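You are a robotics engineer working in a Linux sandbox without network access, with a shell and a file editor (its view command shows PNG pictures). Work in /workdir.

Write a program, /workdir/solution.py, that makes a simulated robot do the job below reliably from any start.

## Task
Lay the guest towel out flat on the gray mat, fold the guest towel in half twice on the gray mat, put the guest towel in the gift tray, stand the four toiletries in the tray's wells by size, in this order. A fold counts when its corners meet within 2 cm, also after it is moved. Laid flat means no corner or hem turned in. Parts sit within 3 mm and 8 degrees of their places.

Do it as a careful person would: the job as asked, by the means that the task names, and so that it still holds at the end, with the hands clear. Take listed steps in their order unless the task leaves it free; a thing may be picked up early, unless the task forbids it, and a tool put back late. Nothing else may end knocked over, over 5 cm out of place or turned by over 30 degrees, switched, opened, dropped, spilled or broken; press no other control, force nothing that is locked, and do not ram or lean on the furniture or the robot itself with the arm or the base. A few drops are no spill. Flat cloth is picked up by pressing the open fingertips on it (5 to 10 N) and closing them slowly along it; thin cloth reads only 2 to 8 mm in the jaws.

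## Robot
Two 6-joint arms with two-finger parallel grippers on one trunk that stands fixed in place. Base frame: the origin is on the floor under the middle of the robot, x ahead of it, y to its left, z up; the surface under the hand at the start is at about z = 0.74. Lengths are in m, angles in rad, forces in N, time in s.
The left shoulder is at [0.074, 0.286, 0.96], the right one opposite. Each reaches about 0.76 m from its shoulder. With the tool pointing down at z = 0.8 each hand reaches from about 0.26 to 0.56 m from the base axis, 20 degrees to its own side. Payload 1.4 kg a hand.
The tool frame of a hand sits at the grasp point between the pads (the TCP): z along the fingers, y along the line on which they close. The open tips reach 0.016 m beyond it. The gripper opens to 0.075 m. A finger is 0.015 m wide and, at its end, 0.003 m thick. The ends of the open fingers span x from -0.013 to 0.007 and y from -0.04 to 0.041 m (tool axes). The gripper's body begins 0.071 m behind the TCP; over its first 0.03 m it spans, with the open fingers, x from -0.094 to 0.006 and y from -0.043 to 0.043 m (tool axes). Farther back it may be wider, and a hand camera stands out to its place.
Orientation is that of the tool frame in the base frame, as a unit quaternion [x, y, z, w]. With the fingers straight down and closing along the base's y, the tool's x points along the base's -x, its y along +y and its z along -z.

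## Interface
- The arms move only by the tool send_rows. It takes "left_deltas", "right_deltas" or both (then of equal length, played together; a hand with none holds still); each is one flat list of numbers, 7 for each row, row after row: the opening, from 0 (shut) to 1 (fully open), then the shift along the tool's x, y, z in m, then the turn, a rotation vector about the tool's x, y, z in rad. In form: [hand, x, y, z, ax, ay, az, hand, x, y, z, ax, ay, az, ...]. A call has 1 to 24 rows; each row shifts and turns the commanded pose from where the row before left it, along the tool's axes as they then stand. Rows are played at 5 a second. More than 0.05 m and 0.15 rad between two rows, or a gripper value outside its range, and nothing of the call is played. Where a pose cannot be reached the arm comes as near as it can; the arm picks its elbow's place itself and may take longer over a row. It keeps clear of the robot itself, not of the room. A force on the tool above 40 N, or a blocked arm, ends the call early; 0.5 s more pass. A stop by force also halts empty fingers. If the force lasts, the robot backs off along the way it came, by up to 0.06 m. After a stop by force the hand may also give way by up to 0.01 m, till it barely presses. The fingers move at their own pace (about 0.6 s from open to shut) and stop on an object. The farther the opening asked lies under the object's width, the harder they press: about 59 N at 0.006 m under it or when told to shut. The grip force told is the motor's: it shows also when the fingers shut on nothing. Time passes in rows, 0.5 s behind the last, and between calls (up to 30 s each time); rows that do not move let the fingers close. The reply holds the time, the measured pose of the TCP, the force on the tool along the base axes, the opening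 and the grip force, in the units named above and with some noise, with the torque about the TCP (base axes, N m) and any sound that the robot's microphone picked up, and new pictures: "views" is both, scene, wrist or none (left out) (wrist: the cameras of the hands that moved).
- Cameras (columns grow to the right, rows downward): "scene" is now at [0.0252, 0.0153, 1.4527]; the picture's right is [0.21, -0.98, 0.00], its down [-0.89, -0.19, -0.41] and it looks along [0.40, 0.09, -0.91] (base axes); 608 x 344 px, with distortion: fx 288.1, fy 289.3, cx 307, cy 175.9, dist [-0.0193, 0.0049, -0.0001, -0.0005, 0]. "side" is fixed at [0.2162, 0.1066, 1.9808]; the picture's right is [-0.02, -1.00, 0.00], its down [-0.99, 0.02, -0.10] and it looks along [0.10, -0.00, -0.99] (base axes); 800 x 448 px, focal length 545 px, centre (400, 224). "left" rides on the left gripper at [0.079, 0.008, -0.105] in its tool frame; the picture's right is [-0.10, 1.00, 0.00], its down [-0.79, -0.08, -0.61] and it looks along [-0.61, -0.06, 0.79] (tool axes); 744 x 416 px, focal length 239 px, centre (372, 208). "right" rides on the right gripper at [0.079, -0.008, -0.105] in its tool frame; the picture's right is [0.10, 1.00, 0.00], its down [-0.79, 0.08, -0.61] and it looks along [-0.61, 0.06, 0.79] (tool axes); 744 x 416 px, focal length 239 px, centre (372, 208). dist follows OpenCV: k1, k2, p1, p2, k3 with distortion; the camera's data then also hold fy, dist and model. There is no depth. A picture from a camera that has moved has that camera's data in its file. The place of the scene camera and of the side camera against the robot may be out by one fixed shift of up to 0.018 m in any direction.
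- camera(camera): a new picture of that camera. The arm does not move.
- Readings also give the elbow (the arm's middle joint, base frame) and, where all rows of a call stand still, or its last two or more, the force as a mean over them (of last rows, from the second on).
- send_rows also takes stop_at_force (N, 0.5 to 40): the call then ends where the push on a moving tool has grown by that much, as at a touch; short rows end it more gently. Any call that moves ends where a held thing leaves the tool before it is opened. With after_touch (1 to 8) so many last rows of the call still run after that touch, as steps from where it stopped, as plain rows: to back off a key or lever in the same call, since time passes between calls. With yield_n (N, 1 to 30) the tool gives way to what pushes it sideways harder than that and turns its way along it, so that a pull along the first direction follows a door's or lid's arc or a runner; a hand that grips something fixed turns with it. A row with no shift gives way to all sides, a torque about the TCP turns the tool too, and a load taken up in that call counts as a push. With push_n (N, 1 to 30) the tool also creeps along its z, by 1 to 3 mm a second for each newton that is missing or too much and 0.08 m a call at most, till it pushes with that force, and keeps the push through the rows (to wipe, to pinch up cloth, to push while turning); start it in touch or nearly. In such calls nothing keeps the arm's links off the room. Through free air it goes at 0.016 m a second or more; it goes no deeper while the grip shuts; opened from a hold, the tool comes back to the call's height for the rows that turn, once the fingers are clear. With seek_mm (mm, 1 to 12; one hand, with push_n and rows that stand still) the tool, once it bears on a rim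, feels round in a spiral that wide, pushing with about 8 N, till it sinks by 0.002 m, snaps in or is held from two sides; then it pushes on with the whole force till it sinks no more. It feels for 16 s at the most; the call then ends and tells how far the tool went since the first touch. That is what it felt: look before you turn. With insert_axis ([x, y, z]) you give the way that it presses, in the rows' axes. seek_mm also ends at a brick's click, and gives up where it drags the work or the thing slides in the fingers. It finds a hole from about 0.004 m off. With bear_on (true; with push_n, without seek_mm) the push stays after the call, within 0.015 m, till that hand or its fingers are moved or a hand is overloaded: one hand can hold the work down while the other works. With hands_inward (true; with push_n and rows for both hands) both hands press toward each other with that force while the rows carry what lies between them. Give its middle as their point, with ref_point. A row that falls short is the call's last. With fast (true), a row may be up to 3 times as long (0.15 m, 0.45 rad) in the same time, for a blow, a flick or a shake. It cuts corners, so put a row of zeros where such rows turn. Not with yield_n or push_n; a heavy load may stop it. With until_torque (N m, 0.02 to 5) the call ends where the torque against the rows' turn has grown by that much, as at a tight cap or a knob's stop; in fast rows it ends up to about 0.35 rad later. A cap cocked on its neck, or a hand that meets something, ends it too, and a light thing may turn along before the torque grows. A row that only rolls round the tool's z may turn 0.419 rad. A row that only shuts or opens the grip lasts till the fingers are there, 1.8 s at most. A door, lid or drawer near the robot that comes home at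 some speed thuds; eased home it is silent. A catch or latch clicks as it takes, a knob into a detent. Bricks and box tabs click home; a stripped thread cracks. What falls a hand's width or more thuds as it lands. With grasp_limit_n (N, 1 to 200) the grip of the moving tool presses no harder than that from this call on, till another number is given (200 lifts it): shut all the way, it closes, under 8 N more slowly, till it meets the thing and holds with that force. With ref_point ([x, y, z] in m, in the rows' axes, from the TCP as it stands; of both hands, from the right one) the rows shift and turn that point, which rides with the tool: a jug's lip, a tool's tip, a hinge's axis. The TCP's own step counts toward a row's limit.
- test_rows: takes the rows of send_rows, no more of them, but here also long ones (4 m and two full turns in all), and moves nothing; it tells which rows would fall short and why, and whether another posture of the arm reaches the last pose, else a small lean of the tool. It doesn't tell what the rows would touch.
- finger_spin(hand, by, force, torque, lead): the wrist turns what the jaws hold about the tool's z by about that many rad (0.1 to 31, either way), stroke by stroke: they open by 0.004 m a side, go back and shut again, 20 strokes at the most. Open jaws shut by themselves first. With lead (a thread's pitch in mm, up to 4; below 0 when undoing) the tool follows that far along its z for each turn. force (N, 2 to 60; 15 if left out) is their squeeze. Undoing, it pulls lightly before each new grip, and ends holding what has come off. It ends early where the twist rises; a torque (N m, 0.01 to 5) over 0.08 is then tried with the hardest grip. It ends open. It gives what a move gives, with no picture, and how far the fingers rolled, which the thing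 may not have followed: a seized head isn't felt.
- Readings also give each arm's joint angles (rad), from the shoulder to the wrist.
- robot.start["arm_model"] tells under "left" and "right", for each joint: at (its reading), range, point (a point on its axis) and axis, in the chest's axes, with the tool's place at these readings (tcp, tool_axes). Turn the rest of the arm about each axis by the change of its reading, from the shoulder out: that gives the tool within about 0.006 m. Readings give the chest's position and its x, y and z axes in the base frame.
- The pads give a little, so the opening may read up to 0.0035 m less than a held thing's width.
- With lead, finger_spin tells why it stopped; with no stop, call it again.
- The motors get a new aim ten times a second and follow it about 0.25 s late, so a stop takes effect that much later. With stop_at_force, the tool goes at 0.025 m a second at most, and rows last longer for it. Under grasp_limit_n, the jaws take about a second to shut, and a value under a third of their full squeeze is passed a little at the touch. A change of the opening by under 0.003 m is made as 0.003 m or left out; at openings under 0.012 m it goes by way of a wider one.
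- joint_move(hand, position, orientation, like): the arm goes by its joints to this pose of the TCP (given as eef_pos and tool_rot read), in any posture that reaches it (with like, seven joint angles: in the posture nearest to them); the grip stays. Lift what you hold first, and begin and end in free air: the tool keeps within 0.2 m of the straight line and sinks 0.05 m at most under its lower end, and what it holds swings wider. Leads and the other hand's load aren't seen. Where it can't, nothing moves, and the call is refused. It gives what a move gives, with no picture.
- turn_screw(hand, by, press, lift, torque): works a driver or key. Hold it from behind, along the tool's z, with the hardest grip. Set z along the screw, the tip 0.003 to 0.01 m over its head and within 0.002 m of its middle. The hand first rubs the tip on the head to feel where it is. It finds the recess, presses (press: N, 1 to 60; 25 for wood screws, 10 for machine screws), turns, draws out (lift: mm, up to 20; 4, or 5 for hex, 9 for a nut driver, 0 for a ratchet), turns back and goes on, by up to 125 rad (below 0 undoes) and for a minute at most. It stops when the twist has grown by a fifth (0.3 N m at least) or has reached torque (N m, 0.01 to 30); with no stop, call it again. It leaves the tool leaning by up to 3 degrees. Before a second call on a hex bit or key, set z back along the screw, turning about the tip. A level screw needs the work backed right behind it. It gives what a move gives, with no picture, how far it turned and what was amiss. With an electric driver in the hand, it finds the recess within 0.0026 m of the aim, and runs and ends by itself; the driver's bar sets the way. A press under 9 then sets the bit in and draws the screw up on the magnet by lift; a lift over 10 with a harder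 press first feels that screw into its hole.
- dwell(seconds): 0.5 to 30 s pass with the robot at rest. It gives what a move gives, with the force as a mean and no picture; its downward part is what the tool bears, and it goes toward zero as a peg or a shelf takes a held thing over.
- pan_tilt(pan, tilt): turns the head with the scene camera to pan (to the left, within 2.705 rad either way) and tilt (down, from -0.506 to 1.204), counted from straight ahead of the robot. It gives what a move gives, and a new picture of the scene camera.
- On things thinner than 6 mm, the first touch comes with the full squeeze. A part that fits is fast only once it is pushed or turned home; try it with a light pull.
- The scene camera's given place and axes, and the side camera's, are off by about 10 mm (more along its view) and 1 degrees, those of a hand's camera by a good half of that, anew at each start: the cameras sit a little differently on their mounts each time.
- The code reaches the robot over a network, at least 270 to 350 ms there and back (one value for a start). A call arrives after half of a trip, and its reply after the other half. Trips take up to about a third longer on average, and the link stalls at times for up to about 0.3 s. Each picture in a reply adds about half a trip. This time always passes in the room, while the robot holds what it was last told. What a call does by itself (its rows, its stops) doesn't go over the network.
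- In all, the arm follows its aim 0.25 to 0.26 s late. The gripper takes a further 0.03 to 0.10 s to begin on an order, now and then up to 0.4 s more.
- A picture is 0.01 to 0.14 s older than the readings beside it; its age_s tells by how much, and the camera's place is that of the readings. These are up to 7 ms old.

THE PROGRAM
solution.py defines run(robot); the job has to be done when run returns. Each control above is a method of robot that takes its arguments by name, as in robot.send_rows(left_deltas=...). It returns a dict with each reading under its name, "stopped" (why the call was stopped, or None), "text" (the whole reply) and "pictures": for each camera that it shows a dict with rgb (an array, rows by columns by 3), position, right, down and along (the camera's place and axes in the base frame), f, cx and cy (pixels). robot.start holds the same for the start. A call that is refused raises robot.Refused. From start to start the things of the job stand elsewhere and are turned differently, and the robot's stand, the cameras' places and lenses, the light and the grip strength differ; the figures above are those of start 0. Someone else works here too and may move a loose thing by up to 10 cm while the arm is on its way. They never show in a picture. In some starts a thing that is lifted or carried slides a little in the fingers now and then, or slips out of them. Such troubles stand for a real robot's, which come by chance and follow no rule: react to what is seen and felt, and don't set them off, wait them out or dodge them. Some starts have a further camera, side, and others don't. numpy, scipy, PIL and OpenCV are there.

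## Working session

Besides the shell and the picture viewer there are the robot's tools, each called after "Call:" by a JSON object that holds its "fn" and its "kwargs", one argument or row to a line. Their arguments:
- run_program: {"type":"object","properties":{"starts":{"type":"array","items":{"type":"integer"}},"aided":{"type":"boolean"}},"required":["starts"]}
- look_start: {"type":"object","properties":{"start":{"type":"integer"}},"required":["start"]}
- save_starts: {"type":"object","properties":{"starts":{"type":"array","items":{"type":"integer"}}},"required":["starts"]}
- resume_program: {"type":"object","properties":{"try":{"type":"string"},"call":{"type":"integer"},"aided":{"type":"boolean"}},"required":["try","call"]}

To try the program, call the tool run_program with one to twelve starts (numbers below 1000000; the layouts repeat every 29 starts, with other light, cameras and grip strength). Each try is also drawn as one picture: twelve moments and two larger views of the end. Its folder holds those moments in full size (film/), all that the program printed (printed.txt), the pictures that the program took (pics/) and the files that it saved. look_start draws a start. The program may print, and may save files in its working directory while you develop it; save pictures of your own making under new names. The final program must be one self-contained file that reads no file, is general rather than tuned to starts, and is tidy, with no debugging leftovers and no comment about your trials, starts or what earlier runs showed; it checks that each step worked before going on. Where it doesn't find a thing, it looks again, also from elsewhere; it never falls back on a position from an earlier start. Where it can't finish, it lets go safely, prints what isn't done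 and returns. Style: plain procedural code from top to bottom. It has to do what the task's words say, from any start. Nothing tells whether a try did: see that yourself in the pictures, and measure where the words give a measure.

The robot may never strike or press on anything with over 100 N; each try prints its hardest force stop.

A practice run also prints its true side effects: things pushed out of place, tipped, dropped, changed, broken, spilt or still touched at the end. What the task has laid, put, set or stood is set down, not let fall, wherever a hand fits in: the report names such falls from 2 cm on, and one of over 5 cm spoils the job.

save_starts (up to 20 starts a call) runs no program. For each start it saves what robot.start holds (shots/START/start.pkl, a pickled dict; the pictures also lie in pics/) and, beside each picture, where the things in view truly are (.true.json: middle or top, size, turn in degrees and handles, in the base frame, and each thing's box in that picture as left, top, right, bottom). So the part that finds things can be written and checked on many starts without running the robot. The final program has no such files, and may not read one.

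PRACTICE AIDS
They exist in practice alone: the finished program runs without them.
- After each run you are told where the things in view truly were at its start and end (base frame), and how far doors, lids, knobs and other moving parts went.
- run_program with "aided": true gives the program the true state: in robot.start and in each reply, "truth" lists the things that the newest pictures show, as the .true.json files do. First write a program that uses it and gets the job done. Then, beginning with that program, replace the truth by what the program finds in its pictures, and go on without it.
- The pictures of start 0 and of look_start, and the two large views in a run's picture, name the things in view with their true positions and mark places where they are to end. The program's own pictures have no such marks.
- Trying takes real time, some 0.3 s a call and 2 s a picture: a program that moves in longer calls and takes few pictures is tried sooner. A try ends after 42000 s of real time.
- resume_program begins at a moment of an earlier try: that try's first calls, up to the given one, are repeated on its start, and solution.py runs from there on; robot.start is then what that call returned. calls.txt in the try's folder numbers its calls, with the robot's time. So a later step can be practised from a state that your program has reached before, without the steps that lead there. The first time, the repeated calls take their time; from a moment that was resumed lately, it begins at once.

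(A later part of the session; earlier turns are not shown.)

```bash
cd /workdir; cat src/j_things.py; sed -n 1,342p src/k_wells.py | head -200
```

```text
# ---------------------------------------------------------------- seeing the toiletries

# the body's radius and length; the cap's radius and lower end; the whole height; how deep the fingertips reach down;
# how high the foot's rounded edge shows
TOILETRIES = {"pot": (0.0253, 0.035, 0.0255, 0.035, 0.046, 0.022, 0.001),
              "tube": (0.0185, 0.049, 0.0175, 0.0515, 0.058, 0.028, 0.0),
              "vial": (0.0142, 0.043, 0.0108, 0.0525, 0.07, 0.04, 0.002),
              "balm": (0.0108, 0.044, 0.011, 0.045, 0.065, 0.03, 0.001)}


def own_colour(view, name):
    """How much each pixel looks like this toiletry's telling colour: gold, teal, dark red or pink."""
    red, yellow = view["red"], view["yellow"]
    if name == "pot":
        return ramp(yellow - red, 0.2, 0.42)
    if name == "tube":
        return ramp(-red, 0.06, 0.18)
    reddish = ramp(red - yellow, 0.18, 0.42) * ramp(red + 0.5 * yellow, 0.08, 0.24)
    return reddish * ramp(red, 0.75, 0.55) if name == "balm" else reddish


def upright(axis):
    """Axes whose z is this axis."""
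    return Rotation.align_vectors([axis], [UP])[0].as_matrix()


def thing_outline(name, eye):
    """Points and tangents of the edges that a toiletry shows to an eye, all in its own frame."""
    radius, shoulder, cap, neck, height, _, heel = TOILETRIES[name]
    parts, points, tangents = ((radius, heel, shoulder), (cap, neck, height)), [], []
    for r, z in ((radius, heel), (cap, neck), (cap, height)):
        out = ray(np.arange(0, 2 * np.pi, 0.002 / r))
        points.append(at(out * r, z))
        tangents.append(at(left_of(out), 0.0))
    for r, low, high in parts:
        heights = np.arange(low + 0.001, high, 0.002)
        for side in ray(heading(eye) + np.array([1, -1]) * np.arccos(min(r / length(eye[:2]), 1))):
            points.append(at(np.tile(side * r, (len(heights), 1)), heights))
            tangents.append(np.tile(UP, (len(heights), 1)))
    points, tangents = np.vstack(points), np.vstack(tangents)
    sight = points[:, None] + unit(eye - points)[:, None] * np.arange(1, 40)[:, None] * 0.0015
    hidden = sum((length(sight[..., :2]) < r - 0.0003) & (sight[..., 2] > low) & (sight[..., 2] < high) for r, low, high in parts)
    return points[~hidden.any(1)], tangents[~hidden.any(1)]


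def grain(layers, faint):
    """The edges in layers of a picture as two maps: the cosine and the sine of twice their direction."""
    dx, dy = (np.dstack([cv2.Sobel(layer, cv2.CV_32F, *order) / 8 for layer in layers]) for order in ((1, 0), (0, 1)))
    strength = length(np.dstack([dx, dy])) + 1e-6
    ridge = (strength / cv2.dilate(strength, np.ones((5, 5), np.uint8))) ** 2
    return np.dstack([(dy ** 2 - dx ** 2).sum(2), -2 * (dx * dy).sum(2)]) * (ridge / strength / np.hypot(strength, faint))[..., None]


def fit_thing(view, name, foot, axes, spread):
    """A toiletry's foot and axes as a picture tells, and how well its outline then lies on edges.

    The spread is that of its middle along its own axes, and of its tilts about the first two."""
    edges = grain([view["light"], 2 * view["red"], 2 * view["yellow"]], 0.04)
    edges += 0.6 * grain([cv2.GaussianBlur(own_colour(view, name), (0, 0), 0.8)], 0.15)
    half, chance = UP * TOILETRIES[name][4] / 2, np.random.default_rng(0)
    mean, shape = np.zeros(5), np.diag(spread) * 1.3
    for count, blur in zip([5000, 2000] + [400] * 8, np.geomspace(2.0, 0.6, 10)):
        tried = mean + chance.normal(size=(count, 5)) @ shape.T * (np.arange(count) > 0)[:, None]
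        turned = axes @ Rotation.from_rotvec(tried[:, 2:] @ np.eye(3, k=-1)).as_matrix()
        feet = foot + (tried[:, :3] + half) @ axes.T - turned @ half
        points, tangents = thing_outline(name, (view["p"] - feet[0]) @ turned[0])
        pixels = project(view, feet[:, None] + points @ turned.transpose(0, 2, 1))
        run = project(view, feet[0] + (points + tangents * 1e-3) @ turned[0].T) - pixels[0]
        twice = ray(2 * np.arctan2(run[:, 1], run[:, 0])) * length(run)[:, None] / length(run).sum()
        soft = cv2.GaussianBlur(edges, (0, 0), blur) * np.hypot(blur, 1)
        agrees = sum(sample(soft[..., k], pixels) @ twice[:, k] for k in range(2))
        best = tried[np.argsort(0.012 * ((tried / spread) ** 2).sum(1) - agrees)[:30]]
        mean, shape = best[:5].mean(0), np.linalg.cholesky(1.3 * np.cov(best.T) + 0.05 * shape @ shape.T)
    return feet[0], turned[0], agrees[0]


def ground(xy):
    """The height of what a toiletry would rest on at this place."""
    return max([MAT_TOP] + [top for name, (pose, half, _, top) in state["solids"].items()
                            if name not in TOILETRIES and box_distance(in_frame(xy, pose), half) < 0])


def thing_pixels(view, name, foot, axes):
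    """The pixels that show a toiletry's body, and those that show its cap."""
    radius, _, top_radius, neck, height = TOILETRIES[name][:5]
    ring = ray(np.arange(16) * np.pi / 8)
    body, cap = (covered(view, foot + np.vstack([at(ring * r, a), at(ring * r, b)]) @ axes.T)
                 for r, a, b in ((radius, 0.0, neck), (top_radius, neck, height)))
    return (body & ~cap, cap) if (view["p"] - foot) @ axes[:, 2] > neck else (body, cap & ~body)


def find_thing(view, name, middle, size):
    """The foot and axes of a toiletry that stands or lies around a place, or None."""
    radius, height = TOILETRIES[name][::4]
    own = (own_colour(view, name) * ~view["hidden"]).astype(np.float32)
    grid = plan_grid(0.004, middle - size, middle + size)
    blobs = ndimage.gaussian_filter(sample(own, project(view, at(grid, RIM))), 2)
    peaks = (blobs == ndimage.maximum_filter(blobs, 11)) & (blobs > 0.05)
    best = 0.4, None
    for spot in grid[peaks][np.argsort(-blobs[peaks])[:3]]:
        pixel = project(view, at(spot, RIM))
        reach = int(0.06 * view["f"][0] / max((at(spot, RIM) - view["p"]) @ view["R"][:, 2], 0.08))

        def patch(image, times):
            return cv2.getRectSubPix(image.astype(np.float32), (2 * times * reach + 1,) * 2, tuple(np.round(pixel)))
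        layers = [patch(image, 2) for image in (own, own, view["light"])]
        for axis in (UP, *at(ray(np.arange(24) * np.pi / 12), 0.0)):
            axes, level = upright(axis), ground(spot) + (height / 2 if axis[2] else radius)
            centre = on_level(view, np.round(pixel), level)
            body, cap = (patch(part, 1) > 0.5 for part in thing_pixels(view, name, centre - axis * height / 2, axes))
            coloured = {"pot": cap, "balm": body | cap}.get(name, body)
            contrast = (share(cap) - share(body)) * min(cap.sum(), body.sum(), 1)
            inside, around, shade = (cv2.filter2D(layer, -1, weights.astype(np.float32))[reach:-reach, reach:-reach]
                                     for layer, weights in zip(layers, (coloured, grown(body | cap, reach // 3), contrast)))
            fits = inside / (0.3 * coloured.sum() + 0.7 * around + 1)
            score = fits * (1 + 0.4 * np.clip(shade, -1, 1)) * (1 + 0.15 * axis[2])
            if score.max() > best[0]:
                shift = np.array(np.unravel_index(score.argmax(), score.shape))[::-1] - reach
                best = score.max(), (on_level(view, np.round(pixel) + shift, level) - axis * height / 2, axes)
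    state['score']=best[0]
    return best[1]


def note_thing(name, foot, axes):
    """Keep a toiletry's pose, and the room that it takes."""
    radius, height = TOILETRIES[name][::4]
    axis = axes[:, 2]
    middle, flat = foot + axis * height / 2, length(axis[:2])
    state["things"][name] = foot, axes
    state["solids"][name] = (np.append(middle[:2], heading(axis)), np.array([height / 2 * flat, 0.0]), radius,
                             middle[2] + height / 2 * abs(axis[2]) + radius * flat)


def without_things(view, names):
    """The picture with these toiletries blanked out."""
    parts = [part for name in names for part in thing_pixels(view, name, *state["things"][name])]
    return {**view, "hidden": view["hidden"] | grown(np.any(parts, 0), 2)} if parts else view


# ---------------------------------------------------------------- standing the toiletries in their wells

SPINS = np.arange(24) * np.pi / 12
GRIP_FORCE = 40.0
NUDGES = np.array([[0, 0], [1, 0], [-1, 0], [0, 1], [0, -1]]) * 0.002


def note_tray(pose):
    state["tray"] = pose
    state["solids"].update(tray_solids(pose))
    if "towel" in state["solids"]:
        state["solids"]["towel"] = np.append(from_frame(COMPARTMENT, pose), pose[2]), np.array([0.06, 0.09]), 0.0, 0.795


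def well(name, tray=None):
    return at(from_frame([WELL_LINE, WELLS[name][0]], state["tray"] if tray is None else tray), FLOOR)


def without_load(view):
    """The picture with the towel and the toiletries blanked out."""
    return without_things({**view, "hidden": view["hidden"] | grown(cloth(view) > 0.5, 2)}, state["things"])


def other_views():
    """Pictures of the table from the head and then from the hands, each taken only when it is asked for."""
    park(HANDS)
    yield look("scene")
    for pan in (-0.3, 0.8):
        view = seen("scene", state["robot"].pan_tilt(pan=pan, tilt=1.1))
        state["robot"].pan_tilt(pan=0.3, tilt=1.1)
        yield view
    for hand, x, y in (("right", 0.36, -0.28), ("right", 0.33, -0.05), ("left", 0.33, 0.1), ("left", 0.36, 0.45)):
        travel({hand: ([x, y, 0.97], (bearing(hand, [x, y]), 0.0, 0.3))}, JAW, "wrist")
        view = seen(hand)
        park([hand])
        yield view


def shows(view, name, foot, axes):
    """Whether a picture has a toiletry's colour where it would be at this pose."""
    body, cap = thing_pixels(view, name, foot, axes)
    return own_colour(view, name)[grown(body | cap, 2)].sum() > 0.25 * (cap if name == "pot" else body).sum() > 1


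def take_stock(stood):
    """Note anew where the tray and the toiletries are; returns those of the stood ones that are still in their wells.

    A stood one is sought elsewhere only when no picture shows it there."""
    known, tray = {}, None
    for view in other_views():
        if tray is None:
            tray = tray_near(without_load(view))
            if tray is not None and (length(tray - state["tray"]) > 0.03 or length(tray[:2] - state["tray"][:2]) > 0.008):
                note_tray(tray)
        for name in [name for name in ("pot", "tube", "balm", "vial") if name not in known]:
            pose = (well(name), np.eye(3)) if name in stood else state["things"].get(name)
            if pose is None or not shows(view, name, *pose):
                pose = None if name in stood else find_thing(without_things(view, known), name, state["mat"][:2], 0.7)
            if pose is not None:
                known[name] = pose
                note_thing(name, *pose)
        if tray is not None and len(known) == len(TOILETRIES):
            break
    state["things"] = known
    log("stock", tray, [(name, off_truth(name, *pose)) for name, pose in known.items()])
    return stood if stood <= set(known) else take_stock(stood & set(known))


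def tray_near(view):
    """The tray's pose in a picture: near where it was last seen, else anywhere; None if it doesn't show."""
    pose, counts = fit_tray(view, state["tray"], (6, 4, 3, 2))
    return pose if counts[1] > max(0.5 * counts[0], 40) else find_tray(view)


def grasp_pose(name, foot, axes, spin, lean):
    """The fingertips' middle and the hand's axes for a grasp across a toiletry's upper part."""
    R = axes @ grip_axes(np.stack(np.broadcast_arrays(spin, 0.0, lean), -1))
    return foot + axes[:, 2] * (TOILETRIES[name][4] - TOILETRIES[name][5] + 0.006) + R[..., 2] * 0.006, R


def best_spin(hand, name, foot, axes, lean, spare):
    """The turn about a toiletry's axis that leaves arm, hand and camera the most room, and a cost that is above 10 if none does."""
    tips, R = grasp_pose(name, foot, axes, SPINS, lean)
    places = tips - R[..., 2] * TIP
    points = hand_points(hand, min(2 * TOILETRIES[name][0] + spare, JAW))
    margin = np.minimum(*(reach_margin(hand, places + UP * z, R) for z in (-0.005, 0.06)))
    room = clearance(places[:, None] + points @ R.transpose(0, 2, 1), [name]).min(1)
    low = foot + UP * 0.013 + unit(at(R[..., 0], 0.0)) * TOILETRIES[name][0]
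    sight = low + np.linspace(0.1, 0.6, 8)[:, None, None] * (places + R @ [0.079, 0.0, -0.105] - low)
    cost = ramp(-margin, -0.4, 0) + 1.5 * ramp(-room, -0.012, 0) + 0.8 * ramp(-clearance(sight, [name]).min(0), -0.01, 0)
    cost += 0.1 * np.abs(joint_angles(hand, places, R)[0][:, 5]) + 10 * (margin < 0.08) + 10 * (room < -0.002)
    return SPINS[cost.argmin()], cost.min() + ramp(length(foot[:2] - arm_base(hand)), 0.4, 0.7)


def plan_move(name):
    """The hand and its lean that serve best to take a toiletry to its well, or to a bare place if it lies, and that place."""
    foot, axes = state["things"][name]
    lying = axes[2, 2] < 0.5
    plans = []
    for hand in HANDS:
        for lean in (-0.9, -0.8, 0.8, 0.9, 1.0, 1.1) if lying else np.arange(-8, 10) * 0.1:
            cost = best_spin(hand, name, foot, axes, lean, 0.018)[1] + abs(lean - 0.1) + 3 * (lying and lean < 0)
            plans += [(cost + best_spin(hand, name, goal, np.eye(3), lean, 0.012)[1] + 2 * length(goal - foot), hand, lean, goal)
                      for goal in (free_spots(name) if lying else [well(name)])]
    plan = min(plans, key=lambda plan: plan[0])
    log("plan", name, plan)
    return plan[1:]


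def free_spots(name):
    """Bare, level places near a toiletry, where it can be stood."""
    spots = plan_grid(0.02, (0.24, -0.25), (0.45, 0.45)).reshape(-1, 2)
    level = box_distance(in_frame(spots, state["mat"]), MAT) < -0.03
    for other, (pose, half, rounding, _) in state["solids"].items():
        beside = box_distance(in_frame(spots, pose), half) - rounding
        level &= np.abs(beside) > 0.03 if other == "board" else (beside > 0.045) | (other == name)
    nearest = np.argsort(length(spots[level] - state["things"][name][0][:2]))
    return [at(spot, ground(spot)) for spot in spots[level][nearest[:40:4]]]


def close_look(hand, name):
    """Find a toiletry anew in the hand's newest picture; returns whether it is there."""
    view = seen(hand)
    others = {"vial", "balm"} & set(state["things"]) - {name}
    found = find_thing(without_things(view, others), name, state["things"][name][0][:2], 0.13)
    guesses = [pose for pose in (found, state["things"][name]) if pose is not None and shows(view, name, *pose)]
    if not guesses:
        return False
    foot, axes, agrees = max((fit_thing(view, name, *pose, np.array([0.005] * 3 + [0.12 if pose[1][2, 2] < 0.5 else 0.01] * 2))
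                              for pose in guesses), key=lambda fit: fit[2])
    if agrees < 0.55:
        leaning = fit_thing(view, name, *guesses[0], np.array([0.007] * 3 + [0.22] * 2))
        foot, axes, agrees = leaning if leaning[2] > agrees + 0.2 else (foot, axes, agrees)
    if axes[2, 2] < 0.5 and name == "balm":
        ends = foot + np.array([np.linspace(0.004, 0.016, 9), np.linspace(0.049, 0.061, 9)])[..., None] * axes[:, 2]
        pinkness = np.median(sample(view["red"] - view["yellow"], project(view, ends)), 1)
        if pinkness[0] > pinkness[1]:
            foot, axes = foot + axes[:, 2] * TOILETRIES[name][4], axes * [-1, 1, -1]
        log("pink", pinkness, axes[:, 2])
    log("close", name, round(state["score"], 2), len(guesses), round(agrees, 2), off_truth(name, foot, axes))
    if agrees > 0.4:
        note_thing(name, foot, axes)
    return agrees > 0.4


def approach(name):
    """Bring an open hand over a toiletry by sight; returns the hand, where it is to go and the pose for the grasp, or None."""
    plan = None
    for _ in range(6):
        before, height = state["things"][name], 0.012 if plan else 0.045
        hand, lean, goal = plan = plan or plan_move(name)
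        tip, R = grasp_pose(name, *before, best_spin(hand, name, *before, lean, 0.018)[0], lean)
        park([other for other in HANDS if other != hand])
        there = travel({hand: (tip + UP * (TOILETRIES[name][5] + height), grip_angles(R))}, JAW, "wrist")
        if not there or not close_look(hand, name):
            return None
        foot, axes = state["things"][name]
        moved = length(foot - before[0]) + 0.03 * length(axes[:, 2] - before[1][:, 2])
        if moved > 0.03 or best_spin(hand, name, foot, axes, lean, 0.018)[1] > 10:
            plan = None
        elif height < 0.02 and moved < 0.014:
            return hand, goal, tip_step(*grasp_pose(name, foot, axes, heading(-(axes.T @ R)[:, 0]), lean))[:2]
    return None


def pick(hand, name, p, R):
    """Grasp a toiletry at a pose; returns its foot and axes in the tool frame, or None."""
    width, over = 2 * TOILETRIES[name][0], measured(hand)[0][2] - p[2]
    correct({hand: (p + UP * over, R)})
    if not move({hand: [step(jaw=min(width + 0.018, JAW)), step(state["aim"][hand][0] - UP * over, rows=5), step(rows=2)]}):
        return None
    settle({hand: (p, R)}, 0.003, 1)
    move({hand: [step(jaw=0.0), step(rows=2)]}, grasp_limit_n=GRIP_FORCE, views="wrist")
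    log("gripped", grip_width(hand), state["reply"][hand + "_finger_force"], measured(hand)[0] - p)
    (p, R), (foot, axes) = measured(hand), state["things"][name]
    pitch = np.arctan2(*(R.T @ axes)[::2, 2])
    return (R.T @ (foot - p) * [1, 0, 1], turn([0, pitch, 0]), 0.0) if abs(grip_width(hand) - width) < 0.007 else None


def in_hand(hand, name, held):
    """The held toiletry's foot and axes in the tool frame and their agreement with the hand's newest picture, or None."""
    view = seen(hand)
    p, R = view["tool"]
    fit = fit_thing(view, name, p + R @ held[0], R @ held[1], np.array([0.003, 0.001, 0.003, 0.01, 0.02]))
    if fit[2] < max(0.8 * held[2], 0.4):
        slid = max((fit_thing(view, name, p + R @ held[0] - UP * drop, R @ held[1], np.array([0.008, 0.001, 0.008, 0.02, 0.2]))
                    for drop in (0.0, 0.022)), key=lambda fit: fit[2])
        log("slid", fit[2], slid[2])
        fit = slid if slid[2] > fit[2] + 0.12 else fit
    foot, axes, agrees = fit
    log("held", name, R.T @ (foot - p), R.T @ axes[:, 2], round(agrees, 2), off_truth(name, foot, axes))
    state["things"][name] = foot, axes
    return (R.T @ (foot - p), R.T @ axes, agrees) if agrees > 0.35 and grip_width(hand) > TOILETRIES[name][0] else None


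def standing_pose(hand, held, foot):
    """The tool's pose, near its present one, that stands what it holds upright with its foot at a place."""
    R = measured(hand)[1]
```

```bash
cd /workdir; sed -n 200,342p src/k_wells.py; ls runs/037_start10096* | head; cat runs/037_start10096*/printed.txt | tail -30
```

```text
    R = measured(hand)[1]
    R = upright(R @ held[1][:, 2]).T @ R
    return foot - R @ held[0], R


def held_lean(held):
    return np.arctan2(-held[1][0, 2], -held[1][2, 2])


def bring(hand, name, held, goal):
    """Lift a held toiletry and carry it, with room under it to slide a little in the fingers, until it hangs over a place."""
    lean = held_lean(held)
    R = grip_axes([best_spin(hand, name, goal, np.eye(3), lean, 0.012)[0], 0.0, lean])
    tip = goal + UP * 0.055 + R @ (UP * TIP - held[0])
    ring = held[0] + at(ray(SPINS[::2]) * TOILETRIES[name][0], 0.0) @ held[1].T
    points = np.vstack([ring, ring - held[1][:, 2] * 0.036, hand_points(hand, 2 * TOILETRIES[name][0])])
    start, first, last = aimed_tip(hand) + UP * 0.03, aimed_angles(hand), unwound(hand, tip, grip_angles(R))
    count = 4 + int(max(length(tip - start) / 0.025, length(last - first) / 0.15))
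    places, angles = sweep(hand, start, tip, count), np.linspace(first, last, count + 1)
    lifts = np.arange(16) * 0.008
    needed = []
    for place, wish in zip(places, angles):
        p, R = air_step(hand, place, wish)[:2]
        around = p + points @ R.T + np.array([[0, 0, 0], [1, 1, 0], [1, -1, 0], [-1, 1, 0], [-1, -1, 0]])[:, None] * 0.004
        free = clearance(around + lifts[:, None, None, None] * UP, [name]).min((1, 2)) > 0.006
        needed.append(lifts[free.argmax() if free.any() else -1])
    places[:, 2] += ndimage.maximum_filter1d(needed, 5)
    log("bring", places[:, 2].max(), count)
    path = [tip_step(start, state["aim"][hand][1], rows=2)] + [air_step(hand, place, wish) for place, wish in zip(places, angles)]
    return move({hand: path + [air_step(hand, tip, last, rows=2), step(rows=3)]}, 0.04, "wrist")


def well_in_view(hand, name):
    """Where the hand's newest picture shows the bottom of a toiletry's well, or None."""
    view = without_load(seen(hand))

    def sight(x):
        return nudged(view, np.array([x[4], x[5], 0, 0, 0, -x[3]])), tray_edges(x[:3], view["p"])
    for guess in (lambda: state["tray"], lambda: find_tray(view)):
        pose = guess()
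        if pose is not None:
            x, counts = fit_outlines([(sight, range(6))], np.append(pose, [0, 0, 0]), [0.015, 0.015, 0.05, 0.005, 0.012, 0.012], (16, 11, 8, 5, 3, 2))
            log("tray", x - np.append(state["tray"], [0, 0, 0]), counts)
            if counts[0, 1] > max(0.6 * counts[0, 0], 30):
                note_tray(x[:3])
                fitted = sight(x)[0]
                return view["p"] + view["R"] @ fitted["R"].T @ (well(name) - fitted["p"])
    return None


def set_upright(hand, name, held, spot=None):
    """Carry the held toiletry to its well, or to a bare spot, line it up by sight and press it down; returns whether it is down."""
    misses, pushes = 0, 0
    if not bring(hand, name, held, well(name) if spot is None else spot):
        return False
    for _ in range(20):
        held = in_hand(hand, name, held)
        bottom = held and (well_in_view(hand, name) if spot is None else spot)
        if bottom is None or pushes == len(NUDGES):
            return False
        p, R = measured(hand)
        foot, tilt = p + R @ held[0], np.arccos(min((R @ held[1])[2, 2], 1))
        off = foot - bottom - at(from_frame(NUDGES[pushes], np.array([0, 0, heading(R[:, 0])])), STRIP_TOP - FLOOR + 0.006)
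        slack = (0.001 if spot is None else 0.004) + 0.0004 * misses
        log("well", off, round(tilt, 2), truth_in_well(name))
        misses += 1
        if length(off[:2]) > 0.025 or tilt > 0.25:
            bring(hand, name, held, bottom)
        elif length(off[:2]) > slack or abs(off[2]) > slack + 0.003 or tilt > 0.035 + 0.004 * misses:
            correct({hand: standing_pose(hand, held, foot - off)}, "wrist", 1.0 if misses < 4 else 0.6)
        else:
            move({hand: [step(rows=12)]}, push_n=6.0, insert_axis=(-state["aim"][hand][1][2]).tolist(), views=DEV_VIEWS)
            p, R = measured(hand)
            log("sunk", p + R @ held[0] - bottom, state["reply"][hand + "_ft_force"], truth_in_well(name))
            if spot is not None or (p + R @ held[0] - bottom)[2] < 0.005:
                return True
            p = state["aim"][hand][0]
            move({hand: [step(p + UP * 0.022, rows=2), step(p + UP * 0.012, rows=2), step(rows=3)]}, views="wrist")
            misses, pushes = 0, pushes + 1
    return False


def release(hand, name):
    """Open the hand a little, and draw it up."""
    p, jaw = state["aim"][hand][0], min(2 * TOILETRIES[name][0] + 0.014, JAW)
    path = [step(jaw=jaw, rows=3), step(rows=2), step(p + UP * 0.02, rows=2), step(p + UP * 0.06), step(jaw=JAW, rows=3)]
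    move({hand: path}, grasp_limit_n=200, views="wrist")


def in_well(hand, name):
    """Whether the hand's newest picture shows a toiletry upright and down in its well."""
    bottom = well_in_view(hand, name)
    if bottom is None:
        return False
    foot, _, agrees = fit_thing(seen(hand), name, bottom + UP * 0.003, np.eye(3), np.array([0.003, 0.003, 0.006, 0.01, 0.01]))
    log("in well", name, foot - bottom, agrees, truth_in_well(name))
    if agrees < 0.45 or length(foot[:2] - bottom[:2]) > 0.006 or foot[2] - bottom[2] > 0.008:
        return False
    note_thing(name, well(name), np.eye(3))
    return True


def stand_in_well(name):
    """One go at taking a toiletry to its well, or at standing it up if it lies; returns whether it is in its well."""
    plan = approach(name)
    if plan is None:
        return False
    hand, goal, grasp = plan
    if length(state["things"][name][0][:2] - well(name)[:2]) < 0.02 and in_well(hand, name):
        return True
    spot = goal if state["things"][name][1][2, 2] < 0.5 else None
    held = pick(hand, name, *grasp)
    held = held and in_hand(hand, name, held)
    down = held and set_upright(hand, name, held, spot)
    if not down and grip_width(hand) > TOILETRIES[name][0]:
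        held = held and in_hand(hand, name, held)
        if held:
            spot = min(free_spots(name), key=lambda spot: best_spin(hand, name, spot, np.eye(3), held_lean(held), 0.012)[1])
        if not held or not set_upright(hand, name, held, spot):
            move({hand: [step(rows=24)]}, push_n=3.0, insert_axis=(-state["aim"][hand][1][2]).tolist())
    release(hand, name)
    if down and spot is None and in_well(hand, name):
        return True
    close_look(hand, name)
    return False


def stand_toiletries():
    """Stand each toiletry in its well, the widest first; returns the names of those that aren't there in the end."""
    goes, stood = dict.fromkeys(TOILETRIES, 0), set()
    while True:
        stood = take_stock(stood)
        to_do = [name for name in TOILETRIES if name in state["things"] and name not in stood and goes[name] < 6]
        if not to_do:
            return [name for name in TOILETRIES if name not in stood]
        for name in to_do:
            if dev_late(): return to_do
            goes[name] += 1
            if not stand_in_well(name):
                log("AGAIN", name)
                break
            log("DONE", name)
            stood.add(name)
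calls.txt
film
film.png
pics
printed.txt
solution.py
At 201 s the towel is: halved
At 263 s the towel is: folded
At 270 s the towel is: ready
At 334 s the towel is: in the tray
At 386 s the towel is: askew
At 551 s the towel is: unhandy
At 652 s the towel is: halved
At 715 s the towel is: folded
At 722 s the towel is: ready
At 786 s the towel is: in the tray
At 794 s the towel is: done
Not done: the vial isn't in its well
```

```bash
cd /workdir; d=$(ls -d runs/037_start10096*); ls $d/pics | wc -l; awk '{print}' $d/calls.txt | sed -n 1,3p | cut -c1-200; grep -n "" $d/calls.txt | awk 'NR>0' | wc -l; awk 'NR>330' $d/calls.txt | cut -c1-130 | head -150
```

```text
460
1 1.2 s pan_tilt
2 3.0 s send_rows
3 5.4 s send_rows
490
331 850.9 s send_rows
332 854.6 s send_rows
333 857.2 s send_rows
334 859.3 s send_rows
335 865.0 s send_rows
336 868.0 s send_rows
337 871.0 s send_rows
338 874.0 s send_rows
339 877.7 s send_rows
340 880.9 s send_rows
341 884.6 s send_rows
342 889.3 s send_rows
343 893.5 s send_rows
344 897.7 s send_rows
345 900.3 s send_rows
346 902.8 s send_rows
347 904.8 s send_rows
348 911.0 s send_rows
349 912.2 s send_rows
350 915.2 s send_rows
351 918.1 s send_rows
352 921.0 s send_rows
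353 923.9 s send_rows
354 926.8 s send_rows
355 930.5 s send_rows
356 933.8 s send_rows
357 940.4 s send_rows
358 940.7 s camera
359 942.6 s pan_tilt
360 944.5 s pan_tilt
361 946.4 s pan_tilt
362 948.2 s pan_tilt
363 951.0 s send_rows
364 953.5 s send_rows
365 957.7 s send_rows
366 961.8 s send_rows
367 965.9 s send_rows
368 968.5 s send_rows
369 970.6 s send_rows
370 974.8 s send_rows
371 977.7 s send_rows
372 981.1 s send_rows
373 984.8 s send_rows
374 988.0 s send_rows
375 994.5 s send_rows
376 994.8 s camera
377 996.7 s pan_tilt
378 998.6 s pan_tilt
379 1000.5 s pan_tilt
380 1002.3 s pan_tilt
381 1005.1 s send_rows
382 1007.5 s send_rows
383 1011.7 s send_rows
384 1016.6 s send_rows
385 1021.6 s send_rows
386 1026.7 s send_rows
387 1027.1 s camera
388 1029.0 s pan_tilt
389 1030.9 s pan_tilt
390 1032.7 s pan_tilt
391 1034.5 s pan_tilt
392 1037.4 s send_rows
393 1039.8 s send_rows
394 1044.0 s send_rows
395 1048.2 s send_rows
396 1054.5 s send_rows
397 1054.8 s camera
398 1056.8 s pan_tilt
399 1058.8 s pan_tilt
400 1060.6 s pan_tilt
401 1062.5 s pan_tilt
402 1065.3 s send_rows
403 1067.7 s send_rows
404 1071.5 s send_rows
405 1075.8 s send_rows
406 1080.5 s send_rows
407 1080.9 s camera
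408 1082.8 s pan_tilt
409 1084.7 s pan_tilt
410 1086.5 s pan_tilt
411 1088.4 s pan_tilt
412 1091.2 s send_rows
413 1093.7 s send_rows
414 1097.9 s send_rows
415 1102.8 s send_rows
416 1107.5 s send_rows
417 1111.5 s send_rows
418 1118.1 s send_rows
419 1118.5 s camera
420 1120.4 s pan_tilt
421 1122.3 s pan_tilt
422 1124.1 s pan_tilt
423 1126.0 s pan_tilt
424 1128.8 s send_rows
425 1131.2 s send_rows
426 1134.8 s send_rows
427 1139.0 s send_rows
428 1143.1 s send_rows
429 1145.8 s send_rows
430 1148.2 s send_rows
431 1150.2 s send_rows
432 1156.2 s send_rows
433 1159.1 s send_rows
434 1162.0 s send_rows
435 1165.7 s send_rows
436 1169.5 s send_rows
437 1173.1 s send_rows
438 1173.4 s camera
439 1175.3 s pan_tilt
440 1177.3 s pan_tilt
441 1179.1 s pan_tilt
442 1180.9 s pan_tilt
443 1183.8 s send_rows
444 1186.2 s send_rows
445 1189.7 s send_rows
446 1192.9 s send_rows
447 1196.3 s send_rows
448 1199.5 s send_rows
449 1202.2 s send_rows
450 1204.6 s send_rows
451 1205.0 s camera
452 1207.0 s pan_tilt
453 1208.9 s pan_tilt
454 1210.8 s pan_tilt
455 1212.6 s pan_tilt
456 1215.6 s send_rows
457 1218.1 s send_rows
458 1221.8 s send_rows
459 1225.7 s send_rows
460 1230.5 s send_rows
461 1230.9 s camera
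462 1232.8 s pan_tilt
463 1234.7 s pan_tilt
464 1236.6 s pan_tilt
465 1238.4 s pan_tilt
466 1241.3 s send_rows
467 1243.7 s send_rows
468 1247.2 s send_rows
469 1250.4 s send_rows
470 1253.9 s send_rows
471 1257.1 s send_rows
472 1259.8 s send_rows
473 1262.2 s send_rows
474 1262.6 s camera
475 1264.7 s pan_tilt
476 1266.6 s pan_tilt
477 1268.4 s pan_tilt
478 1270.3 s pan_tilt
479 1273.3 s send_rows
480 1275.8 s send_rows
```

```bash
cd /workdir; d=$(ls -d runs/037_start10096*); ls $d/pics | grep png | tail -125 | tr '\n' ' '; cat tools/montage.py | head -20
```

```text
360_left.png 364_left.png 365_left.png 366_left.png 368_left.png 370_right.png 372_right.png 373_right.png 376_right.png 377_right.png 378_right.png 379_right.png 380_right.png 382_right.png 384_left.png 386_left.png 390_left.png 392_left.png 393_left.png 394_left.png 395_left.png 396_left.png 397_left.png 399_left.png 402_scene.png 403_scene.png 404_scene.png 405_scene.png 406_scene.png 407_right.png 409_left.png 410_left.png 413_left.png 414_left.png 415_left.png 416_left.png 418_left.png 420_scene.png 421_scene.png 422_scene.png 423_scene.png 424_scene.png 425_right.png 427_left.png 428_left.png 429_left.png 431_scene.png 432_scene.png 433_scene.png 434_scene.png 435_scene.png 436_right.png 438_left.png 439_left.png 441_scene.png 442_scene.png 443_scene.png 444_scene.png 445_scene.png 446_right.png 448_right.png 449_right.png 451_scene.png 452_scene.png 453_scene.png 454_scene.png 455_scene.png 456_right.png 458_left.png 459_left.png 460_left.png 461_left.png 463_scene.png 464_scene.png 465_scene.png 466_scene.png 467_scene.png 468_right.png 470_right.png 471_right.png 475_right.png 476_right.png 477_right.png 478_right.png 480_right.png 482_scene.png 483_scene.png 484_scene.png 485_scene.png 486_scene.png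 487_right.png 489_right.png 491_left.png 493_left.png 495_scene.png 496_scene.png 497_scene.png 498_scene.png 499_scene.png 500_right.png 502_right.png 503_right.png 505_scene.png 506_scene.png 507_scene.png 508_scene.png 509_scene.png 510_right.png 512_right.png 514_left.png 516_left.png 518_scene.png 519_scene.png 520_scene.png 521_scene.png 522_scene.png 523_right.png 525_right.png 526_right.png 528_scene.png 529_scene.png 530_scene.png 531_scene.png 532_scene.png 533_right.png import sys, numpy as np
from PIL import Image, ImageDraw
def montage(files, out, cols=3, scale=1.0, crop=None, labels=None):
    ims=[]
    for i,f in enumerate(files):
        im=Image.open(f).convert('RGB') if isinstance(f,str) else Image.fromarray(f)
        if crop: im=im.crop(crop)
        if scale!=1: im=im.resize((int(im.width*scale),int(im.height*scale)),Image.LANCZOS)
        d=ImageDraw.Draw(im)
        lab=labels[i] if labels else (f if isinstance(f,str) else str(i))
        d.text((3,3),str(lab)[-40:],fill=(255,255,0))
        ims.append(im)
    w=max(i.width for i in ims); h=max(i.height for i in ims)
    rows=(len(ims)+cols-1)//cols
    M=Image.new('RGB',(w*cols,h*rows))
    for k,im in enumerate(ims): M.paste(im,((k%cols)*w,(k//cols)*h))
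    M.save(out)
if __name__=='__main__':
    montage(sys.argv[4:],sys.argv[1],int(sys.argv[2]),float(sys.argv[3]))
```

```bash
cd /workdir; d=$(ls -d runs/037_start10096*)/pics; python tools/montage.py tmp/v.png 3 0.8 $d/382_right.png $d/399_left.png $d/402_scene.png $d/410_left.png $d/418_left.png $d/429_left.png $d/449_right.png $d/480_right.png $d/528_scene.png
```

```text
(no output)
```

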